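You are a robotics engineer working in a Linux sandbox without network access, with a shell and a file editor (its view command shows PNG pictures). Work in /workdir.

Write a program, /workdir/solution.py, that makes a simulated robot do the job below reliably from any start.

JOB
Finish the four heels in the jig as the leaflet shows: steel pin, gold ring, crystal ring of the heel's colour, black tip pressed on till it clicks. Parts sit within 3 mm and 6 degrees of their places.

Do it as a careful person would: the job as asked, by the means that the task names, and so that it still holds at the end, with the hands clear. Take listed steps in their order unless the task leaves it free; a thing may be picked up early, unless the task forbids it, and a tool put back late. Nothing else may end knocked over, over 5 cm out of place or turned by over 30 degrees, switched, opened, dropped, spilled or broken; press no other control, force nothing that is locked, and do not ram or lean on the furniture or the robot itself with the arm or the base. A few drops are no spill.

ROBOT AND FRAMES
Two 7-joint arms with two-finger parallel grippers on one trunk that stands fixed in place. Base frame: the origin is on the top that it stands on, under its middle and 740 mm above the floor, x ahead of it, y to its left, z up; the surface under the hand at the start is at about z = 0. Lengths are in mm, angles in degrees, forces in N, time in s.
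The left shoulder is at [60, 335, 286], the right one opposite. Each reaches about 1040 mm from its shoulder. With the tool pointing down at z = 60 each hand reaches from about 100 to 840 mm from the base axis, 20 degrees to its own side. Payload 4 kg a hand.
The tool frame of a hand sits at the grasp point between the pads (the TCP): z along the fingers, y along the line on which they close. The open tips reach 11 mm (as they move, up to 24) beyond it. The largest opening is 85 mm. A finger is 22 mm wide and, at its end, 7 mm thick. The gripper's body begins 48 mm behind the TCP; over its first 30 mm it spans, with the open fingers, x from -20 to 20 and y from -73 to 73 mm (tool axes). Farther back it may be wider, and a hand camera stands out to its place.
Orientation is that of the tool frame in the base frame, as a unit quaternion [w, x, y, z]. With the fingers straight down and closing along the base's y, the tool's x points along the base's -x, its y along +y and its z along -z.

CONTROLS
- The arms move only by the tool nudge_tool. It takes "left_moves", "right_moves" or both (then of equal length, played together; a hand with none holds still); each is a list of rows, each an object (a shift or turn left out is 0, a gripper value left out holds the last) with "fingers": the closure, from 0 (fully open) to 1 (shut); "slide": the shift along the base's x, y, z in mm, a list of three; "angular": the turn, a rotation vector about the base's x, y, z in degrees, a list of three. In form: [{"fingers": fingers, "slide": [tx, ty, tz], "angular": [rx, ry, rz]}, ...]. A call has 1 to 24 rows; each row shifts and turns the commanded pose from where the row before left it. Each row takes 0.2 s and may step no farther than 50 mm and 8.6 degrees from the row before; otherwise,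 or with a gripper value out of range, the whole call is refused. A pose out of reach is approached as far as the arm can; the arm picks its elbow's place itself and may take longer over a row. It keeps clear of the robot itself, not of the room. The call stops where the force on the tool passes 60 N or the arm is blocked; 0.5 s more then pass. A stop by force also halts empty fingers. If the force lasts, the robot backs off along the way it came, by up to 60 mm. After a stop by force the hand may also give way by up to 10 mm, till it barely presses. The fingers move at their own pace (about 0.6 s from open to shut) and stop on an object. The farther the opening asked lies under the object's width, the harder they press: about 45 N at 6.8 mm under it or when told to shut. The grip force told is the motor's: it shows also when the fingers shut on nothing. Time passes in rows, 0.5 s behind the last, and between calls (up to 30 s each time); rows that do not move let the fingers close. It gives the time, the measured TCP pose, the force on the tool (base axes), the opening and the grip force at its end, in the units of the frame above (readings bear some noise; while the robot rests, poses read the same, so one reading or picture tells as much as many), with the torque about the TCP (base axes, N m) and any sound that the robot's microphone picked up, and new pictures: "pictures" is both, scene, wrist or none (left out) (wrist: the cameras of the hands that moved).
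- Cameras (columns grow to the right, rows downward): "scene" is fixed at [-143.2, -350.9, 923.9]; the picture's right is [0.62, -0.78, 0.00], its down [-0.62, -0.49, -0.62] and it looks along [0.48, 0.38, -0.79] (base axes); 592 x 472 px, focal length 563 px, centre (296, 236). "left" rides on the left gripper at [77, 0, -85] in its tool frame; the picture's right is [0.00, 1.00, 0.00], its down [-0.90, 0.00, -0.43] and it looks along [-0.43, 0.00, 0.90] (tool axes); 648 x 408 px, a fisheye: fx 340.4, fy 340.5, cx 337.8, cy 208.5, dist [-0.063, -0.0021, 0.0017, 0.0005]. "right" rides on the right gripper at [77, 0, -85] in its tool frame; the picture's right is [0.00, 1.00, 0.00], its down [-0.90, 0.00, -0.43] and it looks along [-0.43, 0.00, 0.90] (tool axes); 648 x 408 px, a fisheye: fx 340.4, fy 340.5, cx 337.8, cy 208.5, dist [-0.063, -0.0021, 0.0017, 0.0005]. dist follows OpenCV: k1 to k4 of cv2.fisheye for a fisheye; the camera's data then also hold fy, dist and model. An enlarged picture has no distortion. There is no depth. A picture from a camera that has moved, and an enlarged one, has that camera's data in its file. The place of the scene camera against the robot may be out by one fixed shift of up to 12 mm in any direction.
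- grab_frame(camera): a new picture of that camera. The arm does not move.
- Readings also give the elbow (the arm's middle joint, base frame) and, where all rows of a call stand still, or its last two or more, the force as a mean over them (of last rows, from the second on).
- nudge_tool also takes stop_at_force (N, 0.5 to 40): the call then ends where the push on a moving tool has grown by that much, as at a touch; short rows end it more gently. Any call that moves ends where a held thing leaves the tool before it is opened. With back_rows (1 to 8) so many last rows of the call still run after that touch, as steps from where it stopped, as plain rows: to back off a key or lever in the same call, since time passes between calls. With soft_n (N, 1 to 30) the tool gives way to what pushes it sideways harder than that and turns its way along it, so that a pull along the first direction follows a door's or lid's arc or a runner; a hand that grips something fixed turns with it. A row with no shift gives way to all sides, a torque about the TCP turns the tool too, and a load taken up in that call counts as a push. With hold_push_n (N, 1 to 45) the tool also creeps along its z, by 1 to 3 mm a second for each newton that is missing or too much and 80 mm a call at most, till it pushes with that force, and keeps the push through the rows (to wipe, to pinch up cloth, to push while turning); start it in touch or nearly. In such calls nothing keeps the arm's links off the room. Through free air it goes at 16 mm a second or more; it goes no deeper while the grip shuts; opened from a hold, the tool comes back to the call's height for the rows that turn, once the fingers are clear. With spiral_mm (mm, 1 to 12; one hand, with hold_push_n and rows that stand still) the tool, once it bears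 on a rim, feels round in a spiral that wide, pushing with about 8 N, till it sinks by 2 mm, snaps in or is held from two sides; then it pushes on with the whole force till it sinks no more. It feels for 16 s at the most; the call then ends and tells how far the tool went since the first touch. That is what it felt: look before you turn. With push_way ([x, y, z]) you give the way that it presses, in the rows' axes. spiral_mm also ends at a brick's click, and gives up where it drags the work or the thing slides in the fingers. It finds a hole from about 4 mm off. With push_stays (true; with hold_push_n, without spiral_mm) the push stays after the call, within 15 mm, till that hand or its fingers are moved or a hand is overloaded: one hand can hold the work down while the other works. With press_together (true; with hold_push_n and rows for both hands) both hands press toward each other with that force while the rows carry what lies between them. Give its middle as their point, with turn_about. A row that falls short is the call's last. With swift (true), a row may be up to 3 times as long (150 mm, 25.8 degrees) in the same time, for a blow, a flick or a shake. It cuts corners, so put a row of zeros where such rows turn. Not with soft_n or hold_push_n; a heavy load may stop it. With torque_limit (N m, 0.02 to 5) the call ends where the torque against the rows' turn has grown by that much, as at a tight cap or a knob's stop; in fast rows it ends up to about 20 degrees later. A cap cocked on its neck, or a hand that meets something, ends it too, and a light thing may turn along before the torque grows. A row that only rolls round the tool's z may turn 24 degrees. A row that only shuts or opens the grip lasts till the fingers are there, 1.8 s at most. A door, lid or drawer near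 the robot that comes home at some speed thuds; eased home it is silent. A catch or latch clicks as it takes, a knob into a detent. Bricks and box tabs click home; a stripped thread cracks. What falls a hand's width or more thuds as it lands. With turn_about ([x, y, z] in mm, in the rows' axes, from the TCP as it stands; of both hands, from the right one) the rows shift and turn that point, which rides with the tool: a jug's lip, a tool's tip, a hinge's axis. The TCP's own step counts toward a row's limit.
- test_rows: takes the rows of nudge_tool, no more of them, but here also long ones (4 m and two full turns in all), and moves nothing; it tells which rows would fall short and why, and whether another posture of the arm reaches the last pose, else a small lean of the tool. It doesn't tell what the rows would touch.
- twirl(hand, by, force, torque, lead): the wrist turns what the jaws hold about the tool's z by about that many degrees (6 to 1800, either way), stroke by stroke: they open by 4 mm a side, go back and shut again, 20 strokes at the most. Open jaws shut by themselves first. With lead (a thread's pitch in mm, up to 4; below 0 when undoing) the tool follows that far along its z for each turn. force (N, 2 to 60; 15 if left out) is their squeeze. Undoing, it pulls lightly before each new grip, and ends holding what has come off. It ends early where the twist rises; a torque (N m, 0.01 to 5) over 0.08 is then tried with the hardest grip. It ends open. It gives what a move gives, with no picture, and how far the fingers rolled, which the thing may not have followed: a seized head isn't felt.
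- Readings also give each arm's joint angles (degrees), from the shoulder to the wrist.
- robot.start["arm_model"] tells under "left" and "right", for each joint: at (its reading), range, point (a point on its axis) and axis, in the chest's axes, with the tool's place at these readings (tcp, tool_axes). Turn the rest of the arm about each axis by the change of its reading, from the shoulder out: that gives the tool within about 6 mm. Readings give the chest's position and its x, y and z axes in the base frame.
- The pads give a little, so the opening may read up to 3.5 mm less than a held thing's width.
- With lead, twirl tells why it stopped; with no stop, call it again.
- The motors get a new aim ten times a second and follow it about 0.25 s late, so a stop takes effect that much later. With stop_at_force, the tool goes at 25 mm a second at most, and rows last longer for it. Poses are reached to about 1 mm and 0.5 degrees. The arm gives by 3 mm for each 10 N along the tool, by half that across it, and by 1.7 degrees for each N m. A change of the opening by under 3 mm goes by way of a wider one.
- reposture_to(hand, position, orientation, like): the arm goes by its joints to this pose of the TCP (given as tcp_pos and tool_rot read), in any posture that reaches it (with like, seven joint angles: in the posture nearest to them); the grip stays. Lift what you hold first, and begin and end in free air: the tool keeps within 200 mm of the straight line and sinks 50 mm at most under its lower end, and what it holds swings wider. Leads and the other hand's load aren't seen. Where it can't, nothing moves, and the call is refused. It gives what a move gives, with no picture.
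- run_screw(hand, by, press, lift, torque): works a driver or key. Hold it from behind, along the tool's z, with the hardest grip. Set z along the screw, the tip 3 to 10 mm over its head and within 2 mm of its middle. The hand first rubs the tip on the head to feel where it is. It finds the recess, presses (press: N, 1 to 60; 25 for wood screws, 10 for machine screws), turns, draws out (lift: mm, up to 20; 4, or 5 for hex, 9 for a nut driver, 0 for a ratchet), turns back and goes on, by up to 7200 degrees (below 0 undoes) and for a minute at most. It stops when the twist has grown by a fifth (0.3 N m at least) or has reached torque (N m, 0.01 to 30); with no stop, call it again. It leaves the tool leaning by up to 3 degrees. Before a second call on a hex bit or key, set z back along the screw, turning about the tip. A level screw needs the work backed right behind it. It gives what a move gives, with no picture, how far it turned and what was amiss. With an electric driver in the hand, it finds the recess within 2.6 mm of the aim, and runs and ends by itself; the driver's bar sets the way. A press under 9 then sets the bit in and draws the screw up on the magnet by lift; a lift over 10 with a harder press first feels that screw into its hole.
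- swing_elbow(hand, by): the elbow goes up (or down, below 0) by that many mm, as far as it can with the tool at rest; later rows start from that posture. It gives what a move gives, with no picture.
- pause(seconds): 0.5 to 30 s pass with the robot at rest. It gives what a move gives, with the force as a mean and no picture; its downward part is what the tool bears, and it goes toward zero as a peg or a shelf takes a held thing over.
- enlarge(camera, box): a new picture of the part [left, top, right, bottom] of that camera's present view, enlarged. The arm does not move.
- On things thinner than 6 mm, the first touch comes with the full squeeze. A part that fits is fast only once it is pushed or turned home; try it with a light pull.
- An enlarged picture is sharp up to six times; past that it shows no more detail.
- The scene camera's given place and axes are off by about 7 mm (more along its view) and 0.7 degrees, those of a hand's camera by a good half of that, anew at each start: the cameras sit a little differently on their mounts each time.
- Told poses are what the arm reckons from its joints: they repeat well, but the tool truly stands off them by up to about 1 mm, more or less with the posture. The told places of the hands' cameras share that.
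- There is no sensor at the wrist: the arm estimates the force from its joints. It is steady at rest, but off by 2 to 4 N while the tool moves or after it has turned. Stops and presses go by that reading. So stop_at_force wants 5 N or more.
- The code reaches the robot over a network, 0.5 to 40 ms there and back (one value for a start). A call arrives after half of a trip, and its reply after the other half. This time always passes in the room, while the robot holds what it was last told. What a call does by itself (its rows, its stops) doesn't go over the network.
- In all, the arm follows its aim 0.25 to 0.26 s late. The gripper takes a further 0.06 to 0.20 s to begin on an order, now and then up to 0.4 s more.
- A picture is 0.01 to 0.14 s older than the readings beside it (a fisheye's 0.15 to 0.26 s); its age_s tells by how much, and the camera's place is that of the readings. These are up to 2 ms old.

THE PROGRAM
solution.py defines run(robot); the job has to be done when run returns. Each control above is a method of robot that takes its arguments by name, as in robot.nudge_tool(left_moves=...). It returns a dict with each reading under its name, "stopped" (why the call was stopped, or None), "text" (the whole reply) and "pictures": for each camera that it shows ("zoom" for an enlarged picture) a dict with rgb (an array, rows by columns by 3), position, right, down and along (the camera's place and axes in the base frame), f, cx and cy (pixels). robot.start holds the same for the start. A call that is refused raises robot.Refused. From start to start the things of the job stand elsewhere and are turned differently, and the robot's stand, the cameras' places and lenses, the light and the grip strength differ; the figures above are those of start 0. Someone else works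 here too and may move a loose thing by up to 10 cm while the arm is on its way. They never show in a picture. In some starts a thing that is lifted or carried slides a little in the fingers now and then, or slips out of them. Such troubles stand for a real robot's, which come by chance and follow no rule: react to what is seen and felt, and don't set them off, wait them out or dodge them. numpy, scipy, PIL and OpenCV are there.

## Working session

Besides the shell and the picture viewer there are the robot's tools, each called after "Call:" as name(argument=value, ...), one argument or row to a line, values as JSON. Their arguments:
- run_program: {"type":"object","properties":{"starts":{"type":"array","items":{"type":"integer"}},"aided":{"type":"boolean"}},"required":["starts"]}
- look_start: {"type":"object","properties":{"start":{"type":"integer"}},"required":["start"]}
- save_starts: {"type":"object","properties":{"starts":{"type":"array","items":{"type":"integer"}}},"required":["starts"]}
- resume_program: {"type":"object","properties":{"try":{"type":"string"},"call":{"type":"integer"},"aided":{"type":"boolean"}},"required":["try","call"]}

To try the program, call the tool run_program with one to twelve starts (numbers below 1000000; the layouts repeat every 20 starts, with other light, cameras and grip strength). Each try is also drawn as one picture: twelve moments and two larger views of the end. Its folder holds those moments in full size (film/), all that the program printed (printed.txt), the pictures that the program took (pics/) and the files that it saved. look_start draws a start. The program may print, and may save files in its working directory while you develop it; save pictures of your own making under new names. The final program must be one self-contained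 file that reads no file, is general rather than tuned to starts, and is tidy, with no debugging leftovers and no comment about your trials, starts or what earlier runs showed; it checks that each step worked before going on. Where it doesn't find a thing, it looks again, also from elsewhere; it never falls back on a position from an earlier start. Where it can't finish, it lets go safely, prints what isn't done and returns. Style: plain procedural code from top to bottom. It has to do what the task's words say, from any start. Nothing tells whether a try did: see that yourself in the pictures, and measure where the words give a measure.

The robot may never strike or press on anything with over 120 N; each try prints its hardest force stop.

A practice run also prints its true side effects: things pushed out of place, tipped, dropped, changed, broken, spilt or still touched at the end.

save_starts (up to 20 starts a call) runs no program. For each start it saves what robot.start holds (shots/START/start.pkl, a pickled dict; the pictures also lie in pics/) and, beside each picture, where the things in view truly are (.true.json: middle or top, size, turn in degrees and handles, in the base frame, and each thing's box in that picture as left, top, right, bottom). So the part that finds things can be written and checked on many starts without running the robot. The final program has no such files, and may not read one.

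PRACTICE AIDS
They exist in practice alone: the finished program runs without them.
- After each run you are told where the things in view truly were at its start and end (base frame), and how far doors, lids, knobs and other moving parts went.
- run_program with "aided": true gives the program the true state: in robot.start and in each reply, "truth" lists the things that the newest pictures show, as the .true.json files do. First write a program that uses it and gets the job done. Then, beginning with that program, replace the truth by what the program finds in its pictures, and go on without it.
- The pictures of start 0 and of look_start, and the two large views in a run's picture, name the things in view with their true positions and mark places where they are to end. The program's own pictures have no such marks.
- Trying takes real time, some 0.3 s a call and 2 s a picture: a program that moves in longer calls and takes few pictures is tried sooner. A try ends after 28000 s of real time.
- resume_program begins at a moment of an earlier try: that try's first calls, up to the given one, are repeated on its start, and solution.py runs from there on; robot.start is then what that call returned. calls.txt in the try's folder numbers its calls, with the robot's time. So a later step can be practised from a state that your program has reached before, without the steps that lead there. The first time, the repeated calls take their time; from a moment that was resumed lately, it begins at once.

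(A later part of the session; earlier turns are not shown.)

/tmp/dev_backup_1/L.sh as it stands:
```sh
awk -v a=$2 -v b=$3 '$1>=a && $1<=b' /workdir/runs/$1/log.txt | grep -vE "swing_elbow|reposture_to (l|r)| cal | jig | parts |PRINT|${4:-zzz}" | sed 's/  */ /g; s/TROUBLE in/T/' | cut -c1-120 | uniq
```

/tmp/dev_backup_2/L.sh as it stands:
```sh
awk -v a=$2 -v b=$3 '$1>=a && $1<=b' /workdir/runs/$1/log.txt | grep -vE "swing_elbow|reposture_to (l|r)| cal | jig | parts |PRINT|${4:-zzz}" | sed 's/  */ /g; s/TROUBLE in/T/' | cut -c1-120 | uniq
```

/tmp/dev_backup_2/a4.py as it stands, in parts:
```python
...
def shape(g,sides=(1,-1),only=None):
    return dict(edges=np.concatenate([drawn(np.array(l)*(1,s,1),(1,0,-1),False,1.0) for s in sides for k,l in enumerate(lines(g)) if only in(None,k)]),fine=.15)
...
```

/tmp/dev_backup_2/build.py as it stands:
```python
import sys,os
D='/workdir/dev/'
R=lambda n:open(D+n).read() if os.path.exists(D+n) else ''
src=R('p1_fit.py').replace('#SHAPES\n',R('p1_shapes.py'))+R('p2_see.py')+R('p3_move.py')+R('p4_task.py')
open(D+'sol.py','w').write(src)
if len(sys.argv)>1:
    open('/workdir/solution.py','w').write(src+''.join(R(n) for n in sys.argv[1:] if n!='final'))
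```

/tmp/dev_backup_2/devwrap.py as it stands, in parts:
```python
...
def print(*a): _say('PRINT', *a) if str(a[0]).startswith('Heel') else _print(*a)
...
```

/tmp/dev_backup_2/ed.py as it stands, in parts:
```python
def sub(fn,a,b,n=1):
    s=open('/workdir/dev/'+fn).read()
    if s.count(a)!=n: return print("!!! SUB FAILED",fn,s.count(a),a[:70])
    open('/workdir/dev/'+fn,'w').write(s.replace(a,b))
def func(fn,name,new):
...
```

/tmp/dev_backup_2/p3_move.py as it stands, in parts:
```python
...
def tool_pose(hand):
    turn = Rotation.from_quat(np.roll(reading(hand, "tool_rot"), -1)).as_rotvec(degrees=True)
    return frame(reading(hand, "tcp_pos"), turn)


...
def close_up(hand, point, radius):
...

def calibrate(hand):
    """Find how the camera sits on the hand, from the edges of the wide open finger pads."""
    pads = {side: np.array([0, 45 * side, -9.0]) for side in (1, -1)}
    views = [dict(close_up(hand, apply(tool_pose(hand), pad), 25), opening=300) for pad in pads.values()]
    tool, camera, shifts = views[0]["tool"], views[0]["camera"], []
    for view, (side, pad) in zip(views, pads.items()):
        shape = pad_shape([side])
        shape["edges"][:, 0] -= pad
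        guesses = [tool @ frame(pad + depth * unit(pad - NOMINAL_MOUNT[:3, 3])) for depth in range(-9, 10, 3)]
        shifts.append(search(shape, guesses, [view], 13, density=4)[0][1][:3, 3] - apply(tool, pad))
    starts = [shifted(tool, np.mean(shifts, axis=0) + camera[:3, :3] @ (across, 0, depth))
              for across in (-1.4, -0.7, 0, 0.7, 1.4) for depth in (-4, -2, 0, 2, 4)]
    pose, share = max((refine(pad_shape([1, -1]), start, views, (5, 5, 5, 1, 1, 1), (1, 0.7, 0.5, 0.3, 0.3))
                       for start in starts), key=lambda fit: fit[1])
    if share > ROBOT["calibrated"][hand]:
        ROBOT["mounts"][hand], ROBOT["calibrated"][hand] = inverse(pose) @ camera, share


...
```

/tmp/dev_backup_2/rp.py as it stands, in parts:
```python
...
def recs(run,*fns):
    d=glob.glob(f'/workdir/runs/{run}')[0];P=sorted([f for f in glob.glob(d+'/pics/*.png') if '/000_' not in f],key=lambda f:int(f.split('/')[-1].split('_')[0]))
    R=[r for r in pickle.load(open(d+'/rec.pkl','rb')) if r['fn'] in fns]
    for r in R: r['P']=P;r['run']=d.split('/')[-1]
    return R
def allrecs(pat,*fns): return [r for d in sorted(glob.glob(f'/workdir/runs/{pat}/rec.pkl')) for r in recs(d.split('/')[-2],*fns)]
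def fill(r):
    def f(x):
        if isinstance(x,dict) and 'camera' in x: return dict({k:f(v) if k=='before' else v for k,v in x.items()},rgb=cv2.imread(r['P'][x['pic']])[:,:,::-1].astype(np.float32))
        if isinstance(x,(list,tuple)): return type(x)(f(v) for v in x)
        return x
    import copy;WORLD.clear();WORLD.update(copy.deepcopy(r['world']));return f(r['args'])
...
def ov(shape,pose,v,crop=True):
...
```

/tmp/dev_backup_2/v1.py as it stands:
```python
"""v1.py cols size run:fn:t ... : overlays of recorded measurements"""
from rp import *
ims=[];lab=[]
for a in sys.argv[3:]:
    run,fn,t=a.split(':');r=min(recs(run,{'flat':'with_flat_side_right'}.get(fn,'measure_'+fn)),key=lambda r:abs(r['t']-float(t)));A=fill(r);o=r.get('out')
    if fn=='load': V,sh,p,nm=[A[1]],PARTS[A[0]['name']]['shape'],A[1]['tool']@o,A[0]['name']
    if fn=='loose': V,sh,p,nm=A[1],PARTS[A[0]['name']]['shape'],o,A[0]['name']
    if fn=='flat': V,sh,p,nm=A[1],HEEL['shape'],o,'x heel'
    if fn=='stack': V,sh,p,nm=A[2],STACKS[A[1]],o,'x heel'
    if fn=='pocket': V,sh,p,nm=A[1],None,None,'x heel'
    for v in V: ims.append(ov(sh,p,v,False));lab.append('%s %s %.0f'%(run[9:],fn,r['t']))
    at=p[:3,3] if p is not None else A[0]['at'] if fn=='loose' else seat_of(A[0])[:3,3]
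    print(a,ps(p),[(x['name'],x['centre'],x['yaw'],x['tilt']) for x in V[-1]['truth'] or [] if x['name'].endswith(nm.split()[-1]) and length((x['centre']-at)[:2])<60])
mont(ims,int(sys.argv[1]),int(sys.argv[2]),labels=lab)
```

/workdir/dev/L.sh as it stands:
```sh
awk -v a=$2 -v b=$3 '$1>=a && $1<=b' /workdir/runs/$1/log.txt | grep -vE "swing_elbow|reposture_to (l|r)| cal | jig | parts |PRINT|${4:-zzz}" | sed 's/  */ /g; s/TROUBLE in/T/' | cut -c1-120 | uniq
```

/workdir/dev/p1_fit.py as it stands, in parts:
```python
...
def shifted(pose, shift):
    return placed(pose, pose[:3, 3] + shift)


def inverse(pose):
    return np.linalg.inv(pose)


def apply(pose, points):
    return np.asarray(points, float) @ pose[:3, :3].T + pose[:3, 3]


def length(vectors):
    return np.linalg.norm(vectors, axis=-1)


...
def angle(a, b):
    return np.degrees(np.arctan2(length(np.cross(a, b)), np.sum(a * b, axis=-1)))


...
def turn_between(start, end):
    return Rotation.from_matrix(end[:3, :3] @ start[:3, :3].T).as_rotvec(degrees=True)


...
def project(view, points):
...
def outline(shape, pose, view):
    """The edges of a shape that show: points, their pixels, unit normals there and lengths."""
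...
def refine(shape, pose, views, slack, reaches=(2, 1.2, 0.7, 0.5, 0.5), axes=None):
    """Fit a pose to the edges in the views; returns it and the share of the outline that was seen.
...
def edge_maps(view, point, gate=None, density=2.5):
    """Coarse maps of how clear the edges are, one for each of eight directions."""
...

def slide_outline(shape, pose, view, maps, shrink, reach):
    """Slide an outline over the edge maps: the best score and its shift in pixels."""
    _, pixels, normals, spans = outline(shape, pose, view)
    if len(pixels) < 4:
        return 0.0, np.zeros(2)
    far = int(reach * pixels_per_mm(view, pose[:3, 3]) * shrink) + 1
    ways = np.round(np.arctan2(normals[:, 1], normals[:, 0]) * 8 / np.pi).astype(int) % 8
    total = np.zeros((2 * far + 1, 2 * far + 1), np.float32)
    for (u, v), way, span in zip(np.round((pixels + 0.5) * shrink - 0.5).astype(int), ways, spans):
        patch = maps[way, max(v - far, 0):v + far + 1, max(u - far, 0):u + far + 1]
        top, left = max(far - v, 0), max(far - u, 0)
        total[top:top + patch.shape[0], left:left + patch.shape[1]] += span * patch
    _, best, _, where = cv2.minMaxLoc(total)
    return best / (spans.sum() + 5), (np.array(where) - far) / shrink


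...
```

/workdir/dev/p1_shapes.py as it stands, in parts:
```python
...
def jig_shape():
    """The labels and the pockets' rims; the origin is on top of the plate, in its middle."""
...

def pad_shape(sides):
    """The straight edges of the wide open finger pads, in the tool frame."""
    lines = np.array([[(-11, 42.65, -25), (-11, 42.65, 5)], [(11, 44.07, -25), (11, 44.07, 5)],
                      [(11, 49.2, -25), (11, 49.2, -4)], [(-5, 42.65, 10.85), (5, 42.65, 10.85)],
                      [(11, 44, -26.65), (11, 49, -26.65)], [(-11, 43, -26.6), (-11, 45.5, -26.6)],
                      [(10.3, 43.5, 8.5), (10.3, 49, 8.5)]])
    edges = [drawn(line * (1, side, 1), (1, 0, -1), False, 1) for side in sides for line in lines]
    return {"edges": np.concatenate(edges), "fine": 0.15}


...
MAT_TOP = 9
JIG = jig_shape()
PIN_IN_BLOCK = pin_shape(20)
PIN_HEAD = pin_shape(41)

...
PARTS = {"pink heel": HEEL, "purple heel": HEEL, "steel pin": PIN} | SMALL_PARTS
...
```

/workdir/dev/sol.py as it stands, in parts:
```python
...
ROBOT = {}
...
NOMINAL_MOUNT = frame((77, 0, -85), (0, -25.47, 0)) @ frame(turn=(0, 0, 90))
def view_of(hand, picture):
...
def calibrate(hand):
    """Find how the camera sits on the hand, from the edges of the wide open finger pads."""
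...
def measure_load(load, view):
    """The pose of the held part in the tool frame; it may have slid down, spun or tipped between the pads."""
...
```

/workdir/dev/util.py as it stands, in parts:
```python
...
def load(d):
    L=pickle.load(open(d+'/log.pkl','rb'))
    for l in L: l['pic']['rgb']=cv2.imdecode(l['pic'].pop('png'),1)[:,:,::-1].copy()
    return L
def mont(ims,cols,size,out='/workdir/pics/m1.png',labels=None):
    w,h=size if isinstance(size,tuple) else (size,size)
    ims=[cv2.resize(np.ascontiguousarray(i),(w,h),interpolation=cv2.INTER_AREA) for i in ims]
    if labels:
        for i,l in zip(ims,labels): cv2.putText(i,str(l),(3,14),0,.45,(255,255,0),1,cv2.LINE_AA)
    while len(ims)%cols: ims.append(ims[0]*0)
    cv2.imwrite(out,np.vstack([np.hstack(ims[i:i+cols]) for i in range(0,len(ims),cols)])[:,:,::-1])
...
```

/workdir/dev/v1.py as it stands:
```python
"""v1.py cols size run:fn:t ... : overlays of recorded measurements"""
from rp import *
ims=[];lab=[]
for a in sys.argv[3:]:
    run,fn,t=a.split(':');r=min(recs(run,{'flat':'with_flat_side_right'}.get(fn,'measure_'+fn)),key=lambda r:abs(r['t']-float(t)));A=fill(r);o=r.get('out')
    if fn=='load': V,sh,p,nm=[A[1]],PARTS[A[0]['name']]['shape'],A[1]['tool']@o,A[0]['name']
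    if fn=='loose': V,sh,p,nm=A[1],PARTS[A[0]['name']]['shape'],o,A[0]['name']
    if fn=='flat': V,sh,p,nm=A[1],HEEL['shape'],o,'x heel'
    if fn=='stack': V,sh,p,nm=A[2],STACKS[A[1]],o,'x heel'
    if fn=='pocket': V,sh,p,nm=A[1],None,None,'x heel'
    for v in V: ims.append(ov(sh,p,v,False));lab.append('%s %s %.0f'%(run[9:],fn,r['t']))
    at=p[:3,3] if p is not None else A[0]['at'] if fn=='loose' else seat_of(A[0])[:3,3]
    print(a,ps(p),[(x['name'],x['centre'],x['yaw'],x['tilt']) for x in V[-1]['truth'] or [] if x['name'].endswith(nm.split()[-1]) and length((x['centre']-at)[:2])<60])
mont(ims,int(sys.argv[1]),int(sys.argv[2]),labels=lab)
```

View /workdir/pics/m1.png

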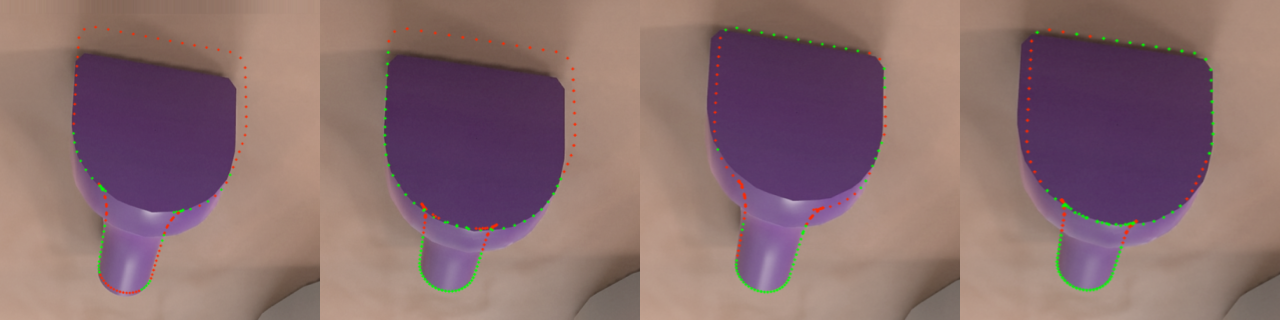

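```bash
cd /workdir/dev; bash L.sh 021_start45 770 880 | cut -c1-100 | head -24; echo; bash L.sh 021_start46 890 1240 | cut -c1-100| head -40; echo; bash L.sh 021_start47 1140 1184| cut -c1-100;  bash L.sh 021_start47 1184 1380| cut -c1-100 | grep -E "choose|loose|T "; echo; bash L.sh 021_start56 590 700 | cut -c1-100 | head -12
```

```text
 771.6 c517 push left -0.6 off [ 0.1 -0.2] F [-1. -0.8 1.9] w 18.8 False
 777.0 c523 stack 2 4 [214.6 432. 23.3] t0.9 y89 0.91 0.77 0.81 pic 126
 777.0 c523 DONE 2 [4, 4, 4, 3]
 777.0 c523 == choose purple crystal ring [217.1 121.6 14. ] 0.77
 777.0 c523 plan right [226.6 119. 40.7] t135.0 y165 lean 45 strain 0.48 cost 3.6 open 38 True 
 790.9 c529 loose [218.8 120. 8.2] t0.1 y0 0.94 pic 128
 790.9 c529 plan right [228.3 117.4 34.5] t134.9 y165 lean 45 strain 0.49 cost 4.3 open 38 True 
 797.5 c533 grasp 19.2 31.0
 804.9 c538 stack 3 3 None 0.88 0.96 0.81 pic 130
 815.2 c546 stack 3 3 None 0.0 0.0 0.0 pic 134
 815.2 c546 stack 3 2 None 0.0 0.0 0.0 pic 134
 828.1 c555 stack 3 3 [216.3 503.4 21.1] t2.1 y90 0.89 0.99 1.0 pic 138
 828.1 c556 load [ 0.6 0.1 -0.1] [-0. 0.1 -0. ] 0.89 pic 139
 828.1 c556 head [0.4 0.7 0. ] 0.95
 835.9 c561 push left 0.4 off [-0.5 1.2] F [-0.3 -1.3 4.7] w 19.2 False
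 842.9 c567 stack 3 4 None 0.86 0.44 1.0 pic 141
 853.3 c575 stack 3 4 None 0.0 0.0 0.0 pic 145
 853.3 c575 stack 3 3 None 0.0 0.0 0.0 pic 145
 863.3 c583 stack 3 4 None 0.77 0.65 1.0 pic 149
 863.3 c583 stack 3 3 None 0.72 0.73 0.0 pic 149
 873.9 c591 stack 3 4 None 0.0 0.0 0.0 pic 153
 873.9 c591 stack 3 3 None 0.0 0.0 0.0 pic 153
 878.5 c595 T look_at_place pocket 4 does not show as it should

 901.2 c522 TROUBLE refused reposture_to it found no way there; nothing moved
 906.4 c526 loose [186.7 185.4 0.2] t0.1 y0 0.96 pic 139
 906.4 c526 plan right [187.3 185.4 27.1] t160.0 y-180 lean 20 strain 0.08 cost 2.7 open 36 True 
 914.8 c529 T measure_again the part no longer shows at its place
 969.2 c561 == choose gold ring [191.1 177.7 13. ] 0.94
 969.2 c561 plan right [184.2 175.8 31.7] t160.0 y15 lean 20 strain 0.00 cost 3.2 open 36 True 
 997.5 c569 TROUBLE refused reposture_to it found no way there; nothing moved
1002.7 c573 loose [186.9 185.2 0.8] t0.0 y0 0.97 pic 153
1002.7 c573 plan right [187.5 185.2 27.1] t160.0 y-180 lean 20 strain 0.07 cost 2.5 open 36 True 
1011.4 c576 T measure_again the part no longer shows at its place
1079.8 c615 == choose gold ring [191.8 177.3 13. ] 0.77
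1079.8 c615 plan right [192.4 177.3 34.1] t160.0 y180 lean 20 strain 0.09 cost 3.4 open 36 True 
1116.9 c627 loose [189.9 168.5 0.3] t0.1 y-0 0.93 pic 173
1116.9 c627 plan right [190.4 168.5 27.1] t160.1 y-180 lean 20 strain 0.11 cost 2.3 open 36 True 
1124.5 c632 grasp 17.3 26.3
1132.8 c637 stack 3 2 [429.4 267.4 21.4] t0.6 y105 0.81 0.87 1.0 pic 175
1132.8 c638 load [ 0. -0. -0.] [ 0. 0. -0.] 0.09 pic 176
1132.8 c638 head [-0. -0.1 0. ] 0.74
1141.6 c644 push left 21.7 off [0.3 1. ] F [-0.4 1.1 1.8] w 17.3 False
1159.6 c646 SHORT right [0.9 0.4 5.2] [ 0.4 -0.2 0.9] [ 53.8 50.7 1. 63. -15.7 51. 45.4] strain 0.00
1164.2 c650 stack 3 2 [430.4 268.1 22. ] t0.7 y105 0.8 0.89 1.0 pic 178
1164.2 c651 load [ 0. -0. 0.] [0. 0. 0.] 0.14 pic 179
1164.2 c651 head [ 0.6 -0. 0. ] 0.7
1176.6 c661 push left 20.7 off [0.3 0.6] F [-0.5 0.6 0.7] w 17.3 False
1194.7 c663 SHORT right [0.8 1.1 6. ] [ 0.3 -0.2 1. ] [ 52.5 50.9 -1.4 62.9 -13.6 50.6 44.4] strain 
1199.0 c667 stack 3 2 [430.6 267.3 22.5] t1.3 y105 0.83 0.96 1.0 pic 181
1199.0 c668 load [-0. -0. -0.] [0. 0. 0.] 0.11 pic 182
1199.0 c668 head [ 0.6 -0.3 0. ] 0.68
1210.5 c677 push left 20.6 off [0.4 0.4] F [-0.5 -0.3 2.9] w 17.3 False
1228.6 c679 SHORT right [1. 0.6 6.2] [ 0.5 -0.3 -0.5] [ 52.4 51.6 -2.4 60.9 -11.4 52.4 43. ] strain 
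1228.6 c679 T fit_on the gold ring does not go into its place
1239.6 c685 set aside [329.8 140.1 13.2]

1144.9 c733 push left -2.6 off [0. 0.2] F [-0.3 1.2 0.5] w 17.1 False
1163.3 c748 stack 2 5 None 0.83 0.09 1.0 pic 188
1183.7 c763 stack 2 5 None 0.72 0.12 1.0 pic 192
1183.7 c763 stack 2 4 [402.3 85.8 21.3] t1.5 y-90 0.86 0.88 1.0 pic 192
1183.7 c763 T look_at_place pocket 3 holds 4 parts, not 5
1189.4 c765 SHORT left [-14.8 38.7 9.7] [-0.2 -0.4 23. ] [ -35.4 7.6 -29.1 118.4 -175.3 -55.4 -175.7
1189.4 c765 SHORT left [-125.3 341.6 86. ] [ -0.5 0.3 -164.5] [ -35.4 7.6 -29.1 118.4 -175.3 -55.4 -
1190.3 c766 SHORT left [-99.9 271.3 68.5] [ 0.4 -0.4 156.4] [ -35.7 7.5 -28.9 118.5 -175.4 -55.2 -17
1190.3 c766 SHORT left [-125. 339.6 85.7] [ -0.4 0.3 -164.5] [ -35.7 7.5 -28.9 118.5 -175.4 -55.2 -1
1259.7 c799 == choose black tip [215.4 136. 14. ] 0.95
1289.9 c808 loose [216.4 142. 18.4] t85.1 y-140 1.0 pic 205

 594.2 c391 push left 0.1 off [-0.2 1.2] F [-1.1 -1.3 4.6] w 18.4 False
 597.5 c393 SHORT right [-0.5 0.8 3.9] [0. 0. 0.] [ 53.3 58. 8.4 60.4 -61.4 42.8 85.1] strain 0.10
 601.6 c397 stack 2 3 [450.5 385.5 20.9] t0.8 y-90 0.92 0.96 1.0 pic 100
 601.6 c397 DONE 2 [3, 3, 3, 2]
 601.6 c397 == choose gold ring [244.3 -8.6 13. ] 0.48
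 601.6 c397 plan right [249.3 -13.7 40.7] t160.0 y135 lean 20 strain 0.21 cost 2.1 open 36 True 
 608.8 c401 loose [244.5 -9.3 8.5] t0.2 y-0 0.96 pic 102
 608.8 c401 plan right [245. -9.7 36.2] t160.0 y135 lean 20 strain 0.21 cost 3.0 open 36 True 
 621.1 c411 grasp 0.0 22.6
 622.5 c412 T pick_up the fingers missed the gold ring
 673.4 c443 == choose gold ring [231.2 19.2 13.4] 0.55
 673.4 c443 plan left [236.3 24.3 40.7] t160.0 y-135 lean 20 strain 0.28 cost 1.6 open 36 True 
```

```bash
cd /workdir/runs; for d in 020_* 021_*; do for h in right left; do echo -n "$(grep -c " cal $h" $d/log.txt)x $(grep " cal $h" $d/log.txt | tail -1 | sed 's/.*cal //; s/  */ /g') | "; done; echo ${d#*start}; done; grep " cal " 021_start46/log.txt; cd ../dev; bash L.sh 021_start47 1090 1145| cut -c1-100
```

```text
1x right 1.0 [ 0.1 -0.4 -0.4] [-0.1 0.1 0.4] | 1x left 1.0 [ 0.6 -1.3 -3.4] [ 0. 0.1 -0.4] | 21
1x right 0.99 [ 6.6 -5. -7.4] [-0.1 -0.2 0. ] | 1x left 0.99 [ 0.5 -2.8 -3.1] [ 0.2 0. -0.1] | 22
1x right 1.0 [ 1.3 -3.3 6.8] [ 0.1 -0.1 -0.1] | 1x left 0.98 [ 1. -0.5 0.8] [-0.5 0.3 0.2] | 23
1x right 1.0 [-1.5 3.6 0.1] [ 0.3 -0.1 0.1] | 2x left 0.98 [-0.1 5.9 1.1] [-0. -0.6 -0.3] | 29
1x right 0.99 [-1.6 -2.4 0.2] [ 0.1 -0.2 -0.3] | 1x left 1.0 [0.7 5.2 0.5] [ 0.2 -0. -0.2] | 34
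1x right 1.0 [-3.3 1.9 5.3] [ 0.2 -0.6 -0.5] | 1x left 0.99 [ 1. 1.3 -5. ] [ 0.1 0. -0.3] | 38
1x right 0.99 [ 3.7 -0.6 -6.3] [ 0. -0.1 -0.3] | 1x left 1.0 [ 2.1 -1.8 7.3] [ 0.1 0.3 -0.1] | 40
1x right 1.0 [ 3.8 1.7 -3.7] [-0.1 0. 0.1] | 1x left 1.0 [ 0.4 -0.4 6.8] [-0.1 -0.1 0.2] | 44
1x right 1.0 [ 1. -1. -2.5] [ 0.3 0.3 -0. ] | 1x left 0.98 [ 1.2 2.5 -3. ] [0.3 0.2 0.4] | 45
6x right 0.5 [0. 0. 0.] [0. 0. 0.] | 1x left 1.0 [-1.3 2.5 2.7] [-0.3 -0.2 0.2] | 46
1x right 1.0 [ 0. 3.3 10.9] [-0.1 -0.1 0.5] | 1x left 1.0 [ 0.8 -0.7 2.2] [0.2 0.1 0.2] | 47
1x right 0.99 [-1.1 -3.4 -3.3] [ 0.3 0.3 -0.3] | 1x left 0.99 [-5.5 5.5 4.2] [ 0.1 -0. 0. ] | 48
1x right 0.96 [ 2.2 -0.9 -3.7] [-0.1 -0.2 0.3] | 1x left 1.0 [-1.1 1.7 6.1] [ 0. 0.3 -0. ] | 50
1x right 1.0 [ 1.1 -0.9 1.2] [-0.3 -0.4 0.6] | 1x left 1.0 [ 1.6 -3.7 -2. ] [ 0. 0.2 -0.1] | 51
1x right 0.99 [-3.9 -2.9 -0.1] [0.4 0. 0.1] | 1x left 1.0 [ 2.4 -0.7 2.1] [ 0. 0.1 -0. ] | 52
1x right 1.0 [-0.5 4.8 1.8] [-0.1 0.3 0.2] | 1x left 1.0 [-3.9 3.8 8.4] [ 0.3 -0.3 -0.1] | 53
1x right 0.99 [ 1.2 0.3 -3.2] [ 0.2 -0.3 0.1] | 1x left 1.0 [ 2.5 3.9 -0.4] [-0.3 0.1 -0.1] | 55
1x right 1.0 [-1. 1.9 7.1] [-0.1 -0.1 0.2] | 1x left 0.99 [-8.1 -0.4 5.9] [ 0.1 -0.2 0.1] | 56
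  35.8 c16 cal right 0.5 [0. 0. 0.] [0. 0. 0.]
  39.4 c20 cal right 0.5 [0. 0. 0.] [0. 0. 0.]
  42.8 c24 cal right 0.5 [0. 0. 0.] [0. 0. 0.]
  54.4 c31 cal left 1.0 [-1.3  2.5  2.7] [-0.3 -0.2  0.2]
1037.6 c587 cal right 0.5 [0. 0. 0.] [0. 0. 0.]
1041.2 c591 cal right 0.5 [0. 0. 0.] [0. 0. 0.]
1044.5 c595 cal right 0.5 [0. 0. 0.] [0. 0. 0.]
1095.9 c698 stack 3 4 [400.5 13.3 20.8] t0.5 y-90 0.81 0.74 1.0 pic 178
1095.9 c699 load [-0.4 0. -1.7] [-0. -0.5 0. ] 0.33 pic 179
1095.9 c699 head [ 0.5 -0.1 -0. ] 0.92
1101.4 c704 * nudge_tool snap stopped in row 7 (left hand): the force on the tool changed by as much
1103.5 c704 push left 1.2 off [-0.2 -1. ] F [-0.1 -0.1 1.5] w 17.1 True
1110.1 c710 stack 3 5 [400.4 13.4 21.8] t0.4 y-90 0.9 1.0 0.0 pic 181
1110.1 c710 DONE 3 [5, 5, 4, 5]
1110.1 c710 == choose black tip [ 162.3 -136.5 14. ] 0.94
1110.1 c710 plan left [ 167.3 -131.5 42.8] t160.0 y-135 lean 20 strain 0.04 cost 1.3 open 36 True 
1119.7 c716 loose [ 161.1 -136.9 10.9] t0.3 y-0 1.0 pic 183
1119.7 c716 plan left [ 165.9 -132.1 36.7] t160.3 y-135 lean 20 strain 0.07 cost 1.3 open 36 True 
1127.0 c721 grasp 17.1 40.3
1138.0 c728 stack 2 4 [402.1 88.5 24.2] t2.5 y-90 0.68 0.82 1.0 pic 185
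1138.0 c729 load [-7.8 0.1 5.9] [ -0. -19.2 -0. ] 0.77 pic 186
1138.0 c729 head [ 0. -0.1 -0. ] 0.67
1144.9 c733 push left -2.6 off [0. 0.2] F [-0.3 1.2 0.5] w 17.1 False
```

```bash
cd /workdir/dev; ls ../runs/021_start46/pics | head -20; cat mp.py; python3 v1.py 4 320 021_start47:stack:1138 021_start47:load:1138 021_start45:stack:853 021_start45:stack:805; cp ../pics/m1.png ../pics/m2.png
```

```text
000_left.json
000_left.png
000_right.json
000_right.png
000_scene.json
000_scene.png
019_right.json
019_right.png
020_zoom.json
020_zoom.png
021_zoom.json
021_zoom.png
023_right.json
023_right.png
024_zoom.json
024_zoom.png
025_zoom.json
025_zoom.png
028_right.json
028_right.png
from util import *
import sys,glob
fs=[f for p in sys.argv[3:] for f in sorted(glob.glob('/workdir/runs/'+p))]
sz=eval(sys.argv[2])
mont([np.clip((cv2.imread(f)[:,:,::-1]/255)**.7*270,0,255).astype(np.uint8) for f in fs],int(sys.argv[1]),sz,labels=[f.split('/')[-1][:-4] for f in fs])
021_start47:stack:1138 None []
021_start47:load:1138 [419.1 101.6 123.8] t19.0 y-1.5 []
021_start45:stack:853 None []
021_start45:stack:805 None []
```

View /workdir/pics/m2.png

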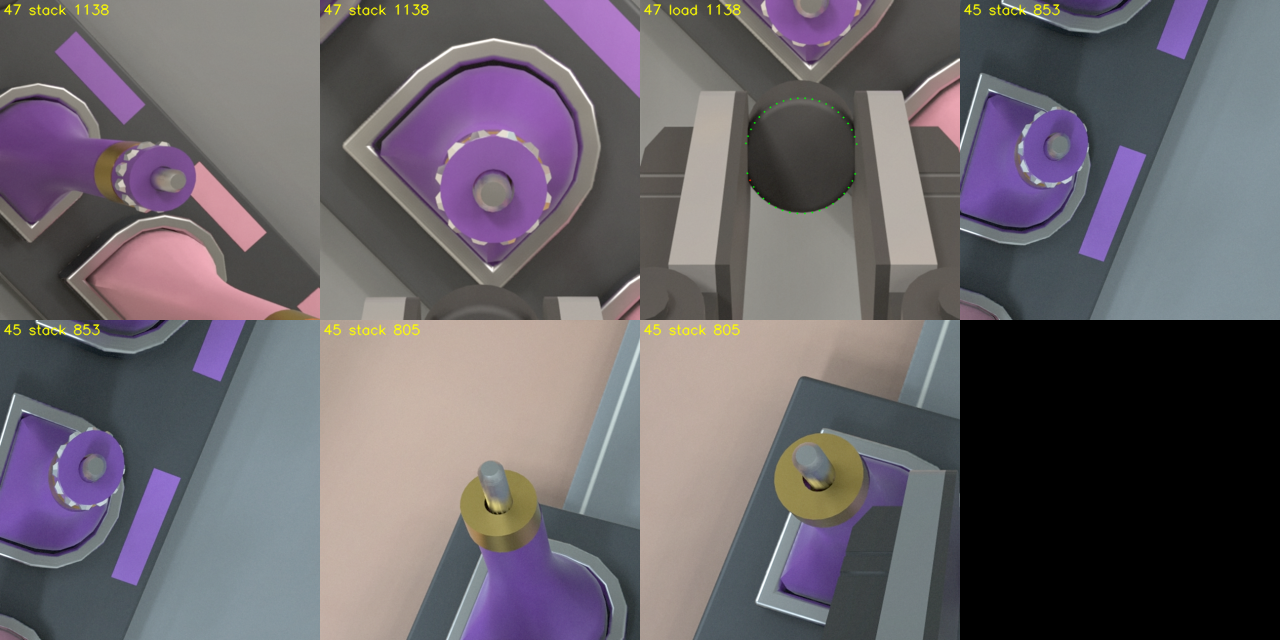

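```bash
cd /workdir/dev; python3 mp.py 4 320 '021_start46/pics/02[01]_zoom.png' '021_start47/pics/02[01]_zoom.png'; cat ../runs/021_start46/pics/020_zoom.json | tr -d ' \n' | cut -c1-500; echo; grep -n "enlarge" ../runs/021_start46/calls.txt | head -2; cat > i3.py <<'E'
from rp import *
for r in allrecs('02[01]_*','measure_load'):
    l=r['args'][0];o=r['out'];d=(o-l['pose'])[:3,3];t=turn_between(l['pose'],o)
    if length(d)>3 or length(t)>4: print(r['run'][9:],int(r['t']),l['name'],d.round(1),t.round(0))
E
python3 i3.py
```

```text
{"position":[269.5,-359.0,428.5],"right":[1.0,-0.0014,0.0004],"down":[-0.0014,-0.9834,0.1815],"along":[0.0002,-0.1815,-0.9834],"f":982.0,"cx":-183.1,"cy":-96.9,"age_s":0.236}

15:15 35.8 s enlarge
16:16 35.9 s enlarge
21 270 purple heel [-0.9  0.2 12.3] [-0. -1. -9.]
46 182 pink heel [-0.2 -0.3  8.3] [0. 0. 7.]
46 400 purple heel [-0.3 -0.6 -1. ] [-1. -0.  5.]
46 538 purple heel [0.3 0.2 0.2] [ 1. -0. -5.]
47 185 pink heel [ 0.3  0.2 -0.3] [ 2. -0. -6.]
47 1138 black tip [-7.8  0.1  5.9] [ -0. -19.  -0.]
48 606 gold ring [-4.   0.   6.7] [  0. -12.   0.]
53 113 pink heel [-0.3 -0.1  0.1] [ 2. -0.  5.]
53 160 pink heel [-0.2  0.1  0.4] [ 1. -0. -4.]
```

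View /workdir/pics/m1.png

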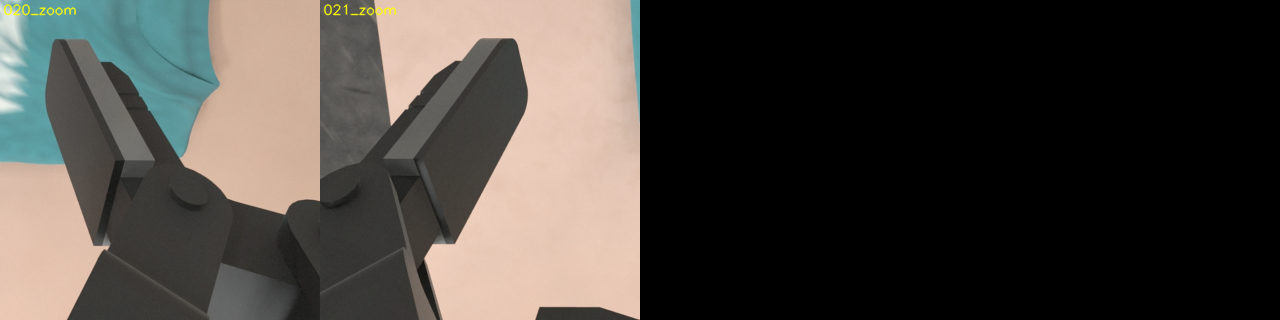

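```bash
cd /workdir/dev; cat > i4.py <<'E'
from rp import *
import json
def pic(f):
    j=json.load(open(f[:-4]+'.json'));j['rgb']=cv2.imread(f)[:,:,::-1];return j
def calviews(run,k=0):
    Z=sorted(glob.glob(f'/workdir/runs/{run}/pics/*_zoom.png'),key=lambda f:int(f.split('/')[-1].split('_')[0]))[2*k:2*k+2]
    return [pic(f) for f in Z]
def cal(P,verbose=False):
    told=np.eye(4);told[:3,:3]=Rotation.from_matrix(np.column_stack([P[0][k] for k in('right','down','along')])).as_matrix();told[:3,3]=P[0]['position']
    tool=told@inverse(NOMINAL_MOUNT)
    ROBOT.update(reply={'right_tcp_pos':tool[:3,3],'right_grip_width':85,'right_tool_rot':np.roll(Rotation.from_matrix(tool[:3,:3]).as_quat(),1)},mounts={'right':NOMINAL_MOUNT},calibrated={'right':0},greys={'right':np.ones(3)})
    it=iter(P);S.close_up=lambda h,p,r:view_of(h,next(it))
    S.calibrate('right');return ROBOT['calibrated']['right'],(ROBOT['mounts']['right']-NOMINAL_MOUNT)[:3,3].round(1),turn_between(NOMINAL_MOUNT,ROBOT['mounts']['right']).round(1)
if __name__=='__main__':
    se=S.search
    def search(shape,g,v,*a,**k):
        o=se(shape,g,v,*a,**k);print([(round(s,2),apply(inverse(v[0]['tool']),p[:3,3]).round(1).tolist()) for s,p in o[:4]]);return o
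    S.search=search
    for k in range(3): print(cal(calviews('021_start46',k)))
    print(cal(calviews('020_start22')))
E
python3 i4.py
```

```text
[(np.float64(0.54), [-8.6, 40.8, -2.1]), (np.float64(0.52), [-6.5, 39.8, -4.1]), (np.float64(0.49), [-5.4, 38.9, -7.0]), (np.float64(0.45), [-3.6, 38.1, -9.4])]
[(np.float64(0.45), [6.7, -49.2, -14.7]), (np.float64(0.44), [8.5, -48.0, -16.8]), (np.float64(0.43), [5.2, -50.6, -12.4]), (np.float64(0.41), [3.6, -51.8, -10.1])]
(np.float64(0.39530778994079874), array([ 2.7,  7.3, -5. ]), array([0. , 0.2, 0.4]))
[(np.float64(0.54), [-8.6, 40.8, -2.1]), (np.float64(0.52), [-5.5, 38.9, -2.8]), (np.float64(0.49), [-5.4, 38.9, -7.0]), (np.float64(0.49), [-2.1, 36.9, -7.3])]
[(np.float64(0.44), [6.7, -49.2, -14.7]), (np.float64(0.44), [8.5, -48.0, -16.8]), (np.float64(0.41), [5.4, -50.6, -12.3]), (np.float64(0.41), [5.3, -50.9, -3.6])]
(np.float64(0.40871233699024523), array([ 2.8,  6.2, -4.9]), array([-0.1,  0.3, -0.1]))
[(np.float64(0.51), [-8.6, 40.8, -2.1]), (np.float64(0.49), [-6.5, 39.8, -4.1]), (np.float64(0.46), [-5.4, 38.9, -7.0]), (np.float64(0.42), [-3.5, 37.9, -9.2])]
[(np.float64(0.44), [6.7, -49.2, -14.7]), (np.float64(0.44), [8.5, -47.8, -16.7]), (np.float64(0.42), [5.4, -50.6, -12.3]), (np.float64(0.4), [3.6, -51.8, -10.1])]
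(np.float64(0.4326463942684319), array([ 2.8,  6. , -4.8]), array([-0.2,  0.3, -0.1]))
[(np.float64(0.78), [-4.9, 49.1, -2.6]), (np.float64(0.71), [-3.3, 48.1, -5.0]), (np.float64(0.62), [-1.7, 47.1, -7.3]), (np.float64(0.51), [-0.1, 45.8, -9.6])]
[(np.float64(0.45), [-9.0, -41.2, -2.8]), (np.float64(0.41), [-7.3, -40.4, -5.2]), (np.float64(0.4), [3.5, -36.7, -14.8]), (np.float64(0.4), [1.8, -37.5, -12.5])]
(np.float64(0.9947313842454404), array([ 6.6, -5. , -7.4]), array([-0.1, -0.2,  0. ]))
```

```bash
cd /workdir/dev; python3 - <<'E'
from ed import *
func('p3_move.py','calibrate','''
def calibrate(hand):
    """Find how the camera sits on the hand, from the edges of the wide open finger pads."""
    pads = apply(tool_pose(hand), [(0, 45, -9), (0, -45, -9)])
    views = [dict(close_up(hand, pad, 28), opening=300) for pad in pads]
    tool, camera = views[0]["tool"], views[0]["camera"]
    shifts = np.mgrid[-16:17, -16:17, -26:27:2].reshape(3, -1).T @ camera[:3, :3].T
    scores = sum(score_shifts(PADS, tool, view, *edge_maps(view, pad, density=2), shifts)
                 for view, pad in zip(views, pads))
    pose, share = max((refine(PADS, shifted(tool, shift), views, (5, 5, 5, 1, 1, 1), (1, 0.7, 0.5, 0.3, 0.3))
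                       for shift in shifts[np.argsort(-scores)[:20]]), key=lambda fit: fit[1])
    if share > ROBOT["calibrated"][hand]:
        ROBOT["mounts"][hand], ROBOT["calibrated"][hand] = inverse(pose) @ camera, share
''')
sub('p1_shapes.py','def pad_shape(sides):','def pad_shape():')
sub('p1_shapes.py','for side in sides for line','for side in (1, -1) for line')
sub('p1_shapes.py','JIG = jig_shape()\n','JIG = jig_shape()\nPADS = pad_shape()\n')
sub('p1_fit.py','''def slide_outline(''','''def direction_of(normals):
    """Which of the eight edge maps belongs to each normal."""
    return np.round(np.arctan2(normals[:, 1], normals[:, 0]) * 8 / np.pi).astype(int) % 8


def score_shifts(shape, pose, view, maps, shrink, shifts):
    """How well an outline matches the edge maps for each shift of the pose."""
    points, _, normals, spans = outline(shape, pose, view)
    pixels = (project(view, points + shifts[:, None]) + 0.5) * shrink
    u, v = np.clip(pixels.astype(int), 0, np.array(maps.shape[:0:-1]) - 1).T
    return spans @ maps[direction_of(normals)[:, None], v, u]


def slide_outline(''')
sub('p1_fit.py','''    ways = np.round(np.arctan2(normals[:, 1], normals[:, 0]) * 8 / np.pi).astype(int) % 8
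    total''','''    total''')
sub('p1_fit.py','zip(np.round((pixels + 0.5) * shrink - 0.5).astype(int), ways, spans)','zip(np.round((pixels + 0.5) * shrink - 0.5).astype(int), direction_of(normals), spans)')
E
python3 build.py; cat > i5.py <<'E'
from i4 import *
for d in sorted(glob.glob('/workdir/runs/02[01]_*')):
    run=d.split('/')[-1];t=time.time();n=open(d+'/log.txt').read()[:1500].count('cal right')
    print(run[9:],*['%.2f %s %s'%cal(calviews(run,k)) for k in (0,n)],'%.1fs'%(time.time()-t))
E
python3 i5.py | sed 's/  */ /g'
```

```text
21 1.00 [ 0.1 -0.5 -0.4] [-0.1 0.1 0.4] 1.00 [ 0.6 -1.3 -3.4] [ 0. 0.1 -0.4] 2.9s
22 0.99 [ 6.6 -5. -7.4] [-0.1 -0.2 0. ] 0.99 [ 0.5 -2.8 -3.1] [ 0.2 0. -0.1] 2.8s
23 1.00 [ 1.3 -3.3 6.8] [ 0.1 -0.1 -0.1] 0.98 [ 1. -0.5 0.8] [-0.5 0.3 0.2] 2.8s
29 1.00 [-1.5 3.6 0.1] [ 0.3 -0.1 0.1] 1.00 [-0.3 6. 1. ] [-0. -0.5 -0.3] 2.8s
34 0.99 [-1.6 -2.4 0.2] [ 0.1 -0.2 -0.3] 1.00 [0.7 5.2 0.5] [ 0.2 -0. -0.2] 3.1s
38 1.00 [-3.3 1.9 5.3] [ 0.2 -0.6 -0.5] 0.99 [ 1. 1.3 -5. ] [ 0.1 0. -0.2] 2.6s
40 0.99 [ 3.8 -0.6 -6.3] [ 0. -0.1 -0.3] 1.00 [ 2.1 -1.8 7.3] [ 0.1 0.3 -0.1] 2.2s
44 1.00 [ 3.8 1.7 -3.7] [-0.1 0. 0.1] 1.00 [ 0.4 -0.4 6.8] [-0.1 -0.1 0.2] 2.2s
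45 1.00 [ 1. -1. -2.5] [ 0.3 0.3 -0. ] 0.98 [ 1.2 2.5 -3. ] [0.3 0.2 0.4] 2.2s
46 1.00 [-0.7 8.4 0.4] [ 0. 0.2 -0.2] 1.00 [-1.3 2.5 2.7] [-0.3 -0.2 0.2] 2.6s
47 1.00 [ 0. 3.3 10.9] [-0.1 -0.1 0.5] 1.00 [ 0.8 -0.7 2.2] [0.2 0.1 0.2] 3.1s
48 0.99 [-1.1 -3.4 -3.3] [ 0.3 0.3 -0.3] 0.99 [-5.5 5.5 4.2] [ 0.1 -0. 0. ] 3.1s
50 0.96 [ 2.2 -0.9 -3.7] [-0.1 -0.2 0.3] 1.00 [-1.1 1.7 6.1] [ 0. 0.3 -0. ] 3.0s
51 1.00 [ 1.2 -0.9 1.2] [-0.3 -0.4 0.6] 1.00 [ 1.6 -3.7 -2. ] [ 0. 0.2 -0.1] 3.2s
52 0.99 [-3.9 -2.9 -0.1] [0.4 0. 0.1] 1.00 [ 2.4 -0.7 2.1] [ 0. 0.1 -0. ] 2.9s
53 1.00 [-0.5 4.8 1.8] [-0.1 0.3 0.2] 1.00 [-4. 3.8 8.4] [ 0.3 -0.3 -0.1] 2.8s
55 0.99 [ 1.2 0.3 -3.2] [ 0.2 -0.3 0.1] 1.00 [ 2.5 3.9 -0.4] [-0.3 0.1 -0.1] 2.9s
56 1.00 [-1. 1.9 7.1] [-0.1 -0.1 0.2] 0.99 [-8.1 -0.4 5.9] [ 0.1 -0.2 0.1] 3.0s
```

```bash
cd /workdir/dev; bash L.sh 021_start48 595 630 | cut -c1-100; cat > i6.py <<'E'
from rp import *
rf=S.refine;O=[]
def refine(shape,pose,*a,**k):
    o=rf(shape,pose,*a,**k);O.append(o);return o
S.refine=refine
res={}
for r in allrecs('02[01]_*','measure_load'):
    l,v=fill(r);O.clear();o=S.measure_load(l,v);k=l['name'].split()[-1] if 'crys' not in l['name'] else 'crystal'
    res.setdefault(k,[]).append(max(s for _,s in O[:5]))
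    if len(O)>5: print(r['run'][9:],int(r['t']),k,round(O[0][1],2),round(max(s for _,s in O[:5]),2),round(max(s for _,s in O[5:]),2),(o-l['pose'])[:3,3].round(1),end=' | ')
print()
for k,v in res.items(): print(k,np.percentile(v,[0,5,25,50]).round(2))
E
python3 i6.py;  python3 v1.py 4 320 021_start48:load:606 020_start21:load:270 021_start46:load:182
```

```text
 600.3 c386 grasp 17.2 31.6
 606.8 c391 stack 2 2 [455.2 232.2 21.1] t0.4 y-104 0.89 0.88 1.0 pic 96
 606.8 c392 load [-4. 0. 6.7] [ 0. -11.6 0. ] 0.96 pic 97
 606.8 c392 head [-0.1 0. -0. ] 0.78
 614.6 c396 push left -1.0 off [-0.3 -0.5] F [0.6 0.6 1.6] w 16.8 False
 622.0 c402 stack 2 3 [455.8 231. 21.6] t0.2 y-104 0.95 0.98 1.0 pic 99
 622.0 c402 DONE 2 [3, 3, 3, 2]
 622.0 c402 == choose gold ring [ 301.6 -173.7 13. ] 0.71
 622.0 c402 plan left [ 296.5 -178.8 40.7] t160.0 y45 lean 20 strain 0.10 cost 1.4 open 36 True 
 629.1 c406 loose [ 302.8 -173.9 9.1] t0.1 y-0 0.95 pic 101
 629.1 c406 plan left [ 302.4 -174.3 36.1] t160.1 y45 lean 20 strain 0.10 cost 2.0 open 36 True 
23 395 pin 0.74 0.77 0.77 [ 0.  -0.1 -0.6] | 23 520 pin 0.69 0.75 0.69 [ 0.5 -0.  -1.2] | 29 416 pin 0.72 0.72 0.71 [ 0.1 -0.  -0.2] | 34 612 pin 0.73 0.75 0.74 [ 0.3  0.  -0.2] | 34 692 pin 0.42 0.47 0.54 [-0.5  0.  -1.1] | 38 327 pin 0.75 0.75 0.75 [ 0.3  0.1 -1. ] | 38 472 pin 0.57 0.62 0.57 [ 0.4 -0.  -0.8] | 38 1163 tip 0.71 0.71 0.72 [-0.2  0.   0.4] | 40 410 pin 0.63 0.63 0.67 [ 0.1 -0.  -0.6] | 40 447 pin 0.59 0.61 0.59 [ 0.1 -0.  -0.1] | 44 355 pin 0.7 0.71 0.76 [ 0.1 -0.   0.2] | 44 429 pin 0.71 0.74 0.73 [-0.2 -0.   0.6] | 44 467 pin 0.71 0.72 0.71 [0.1 0.  0.1] | 45 306 pin 0.72 0.73 0.72 [-0.1  0.  -0.1] | 46 360 heel 0.29 0.31 0.31 [-0.  0.  0.] | 46 400 heel 0.3 0.35 0.28 [-0.3 -0.6 -1. ] | 46 633 pin 0.71 0.78 0.72 [-0.1 -0.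   1.1] | 46 668 pin 0.75 0.77 0.75 [ 0.2  0.  -0.3] | 46 1132 ring 0.1 0.11 0.12 [ 0. -0. -0.] | 46 1164 ring 0.14 0.14 0.16 [ 0. -0.  0.] | 46 1199 ring 0.11 0.13 0.14 [-0. -0. -0.] | 47 1138 tip 0.71 0.77 0.95 [-7.8  0.1  5.9] | 48 606 ring 0.3 0.58 0.96 [-4.   0.   6.7] | 50 355 pin 0.73 0.76 0.73 [-0.2  0.  -0. ] | 50 397 pin 0.7 0.71 0.72 [0.1 0.1 0.3] | 50 434 pin 0.69 0.7 0.69 [0.1 0.  0.4] | 50 475 pin 0.67 0.71 0.71 [-0.2  0.1  0.7] | 51 427 pin 0.68 0.71 0.68 [ 0.1 -0.  -0.2] | 51 472 pin 0.73 0.73 0.73 [ 0.1  0.1 -0.6] | 51 512 pin 0.65 0.68 0.67 [-0.2  0.   0.7] | 51 552 pin 0.68 0.68 0.67 [ 0.1 -0.1 -0.5] | 52 350 pin 0.72 0.72 0.69 [ 0.1  0.1 -0.1] | 52 389 pin 0.69 0.7 0.7 [ 0.   0.1 -0.1] | 53 305 pin 0.68 0.69 0.68 [ 0.2 -0.1  0.2] | 53 344 pin 0.73 0.77 0.73 [ 0.4  0.  -1. ] | 53 384 pin 0.72 0.73 0.7 [ 0.2 -0.1 -0.1] | 56 362 pin 0.73 0.77 0.7 [-0.5 -0.   1.6] | 56 403 pin 0.75 0.77 0.75 [0.2 0.  0.3] | 56 447 pin 0.73 0.73 0.72 [0.1 0.  0.1] | 
heel [0.31 0.83 0.93 0.96]
pin [0.47 0.66 0.73 0.77]
ring [0.11 0.81 0.94 0.96]
crystal [0.78 0.82 0.86 0.89]
tip [0.71 0.89 0.94 0.98]
021_start48:load:606 [406.3 214.2 124.8] t11.6 y-0.6 []
020_start21:load:270 [473.3 305.4  33.4] t0.8 y-157.0 []
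021_start46:load:182 [534.7 161.8  36.3] t0.7 y96.9 []
```

View /workdir/pics/m1.png

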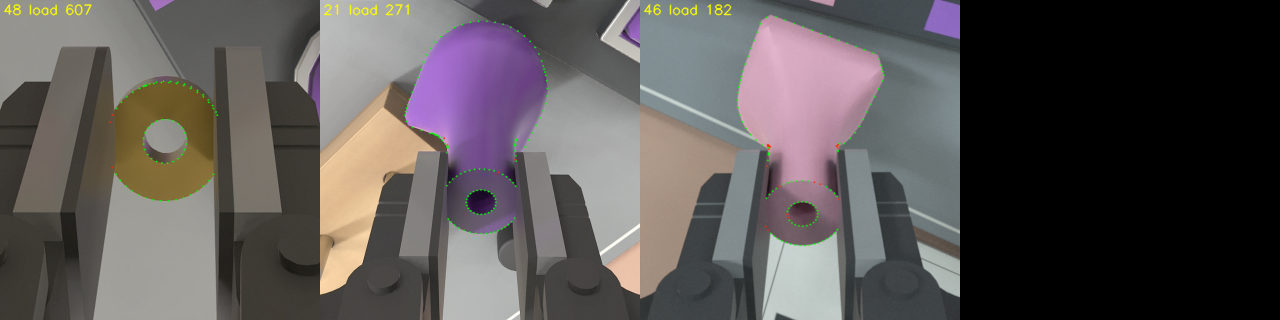

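```bash
cd /workdir/dev; cat > i7.py <<'E'
from rp import *
rf=S.refine;O=[];ims=[]
def refine(shape,pose,*a,**k):
    o=rf(shape,pose,*a,**k);O.append((pose,*o));return o
S.refine=refine
for run,t in (('021_start48',606),('021_start47',1138)):
    r=min(recs(run,'measure_load'),key=lambda r:abs(r['t']-t));l,v=fill(r);O.clear();o=S.measure_load(l,v);T=inverse(v['tool'])
    for g,p,s in O: print((T@g-l['pose'])[:3,3].round(1),turn_between(l['pose'],T@g)[1].round(),'->',(T@p-l['pose'])[:3,3].round(1),turn_between(l['pose'],T@p)[1].round(1),round(s,2),'face %.0f'%angle(p[:3,2],v['camera'][:3,3]-p[:3,3]))
    ims+=[ov(PARTS[l['name']]['shape'],max(O[:5],key=lambda o:o[2])[1],v),ov(PARTS[l['name']]['shape'],v['tool']@o,v)]
mont(ims,4,320)
E
python3 i7.py
```

```text
[ 0. -0.  0.] -0.0 -> [0.  0.  0.8] 0.0 0.3 face 17
[-2.6  0.   7.2] 0.0 -> [-3.1 -0.   7.2] -0.2 0.57 face 16
[-2.1  0.   5.8] 0.0 -> [-2.9 -0.   7. ] -0.3 0.57 face 16
[-1.6  0.   4.4] 0.0 -> [-2.7  0.   6.7] -0.3 0.58 face 16
[-1.1  0.   3. ] 0.0 -> [-1.2  0.   4.2] 0.0 0.3 face 17
[ 0. -0.  0.] -0.0 -> [0.  0.  0.8] 0.4 0.3 face 17
[-3.4  0.   6.9] -4.0 -> [-2.6  0.1  6. ] -5.7 0.92 face 11
[-4.1  0.   6.6] -8.0 -> [-4.   0.   6.7] -11.6 0.96 face 6
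[-2.8  0.   5.6] -4.0 -> [-2.3  0.1  5.7] -6.1 0.92 face 11
[-3.4  0.   5.2] -8.0 -> [-3.7  0.   6.2] -12.1 0.96 face 5
[ 0.  0. -0.] 0.0 -> [-0.3 -0.   1.9] -0.0 0.71 face 15
[-1.   0.   2.7] 0.0 -> [-0.6 -0.   2.4] 0.2 0.73 face 16
[-1.5  0.   4.1] 0.0 -> [-0.8 -0.   2.6] 0.3 0.76 face 16
[-0.5  0.   1.3] 0.0 -> [-0.4 -0.   2.1] 0.1 0.73 face 16
[-2.   0.   5.5] 0.0 -> [-1. -0.  3.] 0.4 0.77 face 16
[ 0.  0. -0.] 0.0 -> [-0.2 -0.   1.8] -0.3 0.71 face 15
[-7.3  0.   6. ] -18.0 -> [-7.8  0.1  5.9] -19.2 0.95 face 2
[-6.3  0.   4.8] -18.0 -> [-7.2  0.   5. ] -19.5 0.88 face 3
[-0.4  0.   2.9] 4.0 -> [-0.9 -0.   3.1] 2.3 0.74 face 18
[-5.4  0.   3.6] -18.0 -> [-6.2 -0.   4. ] -19.1 0.77 face 2
```

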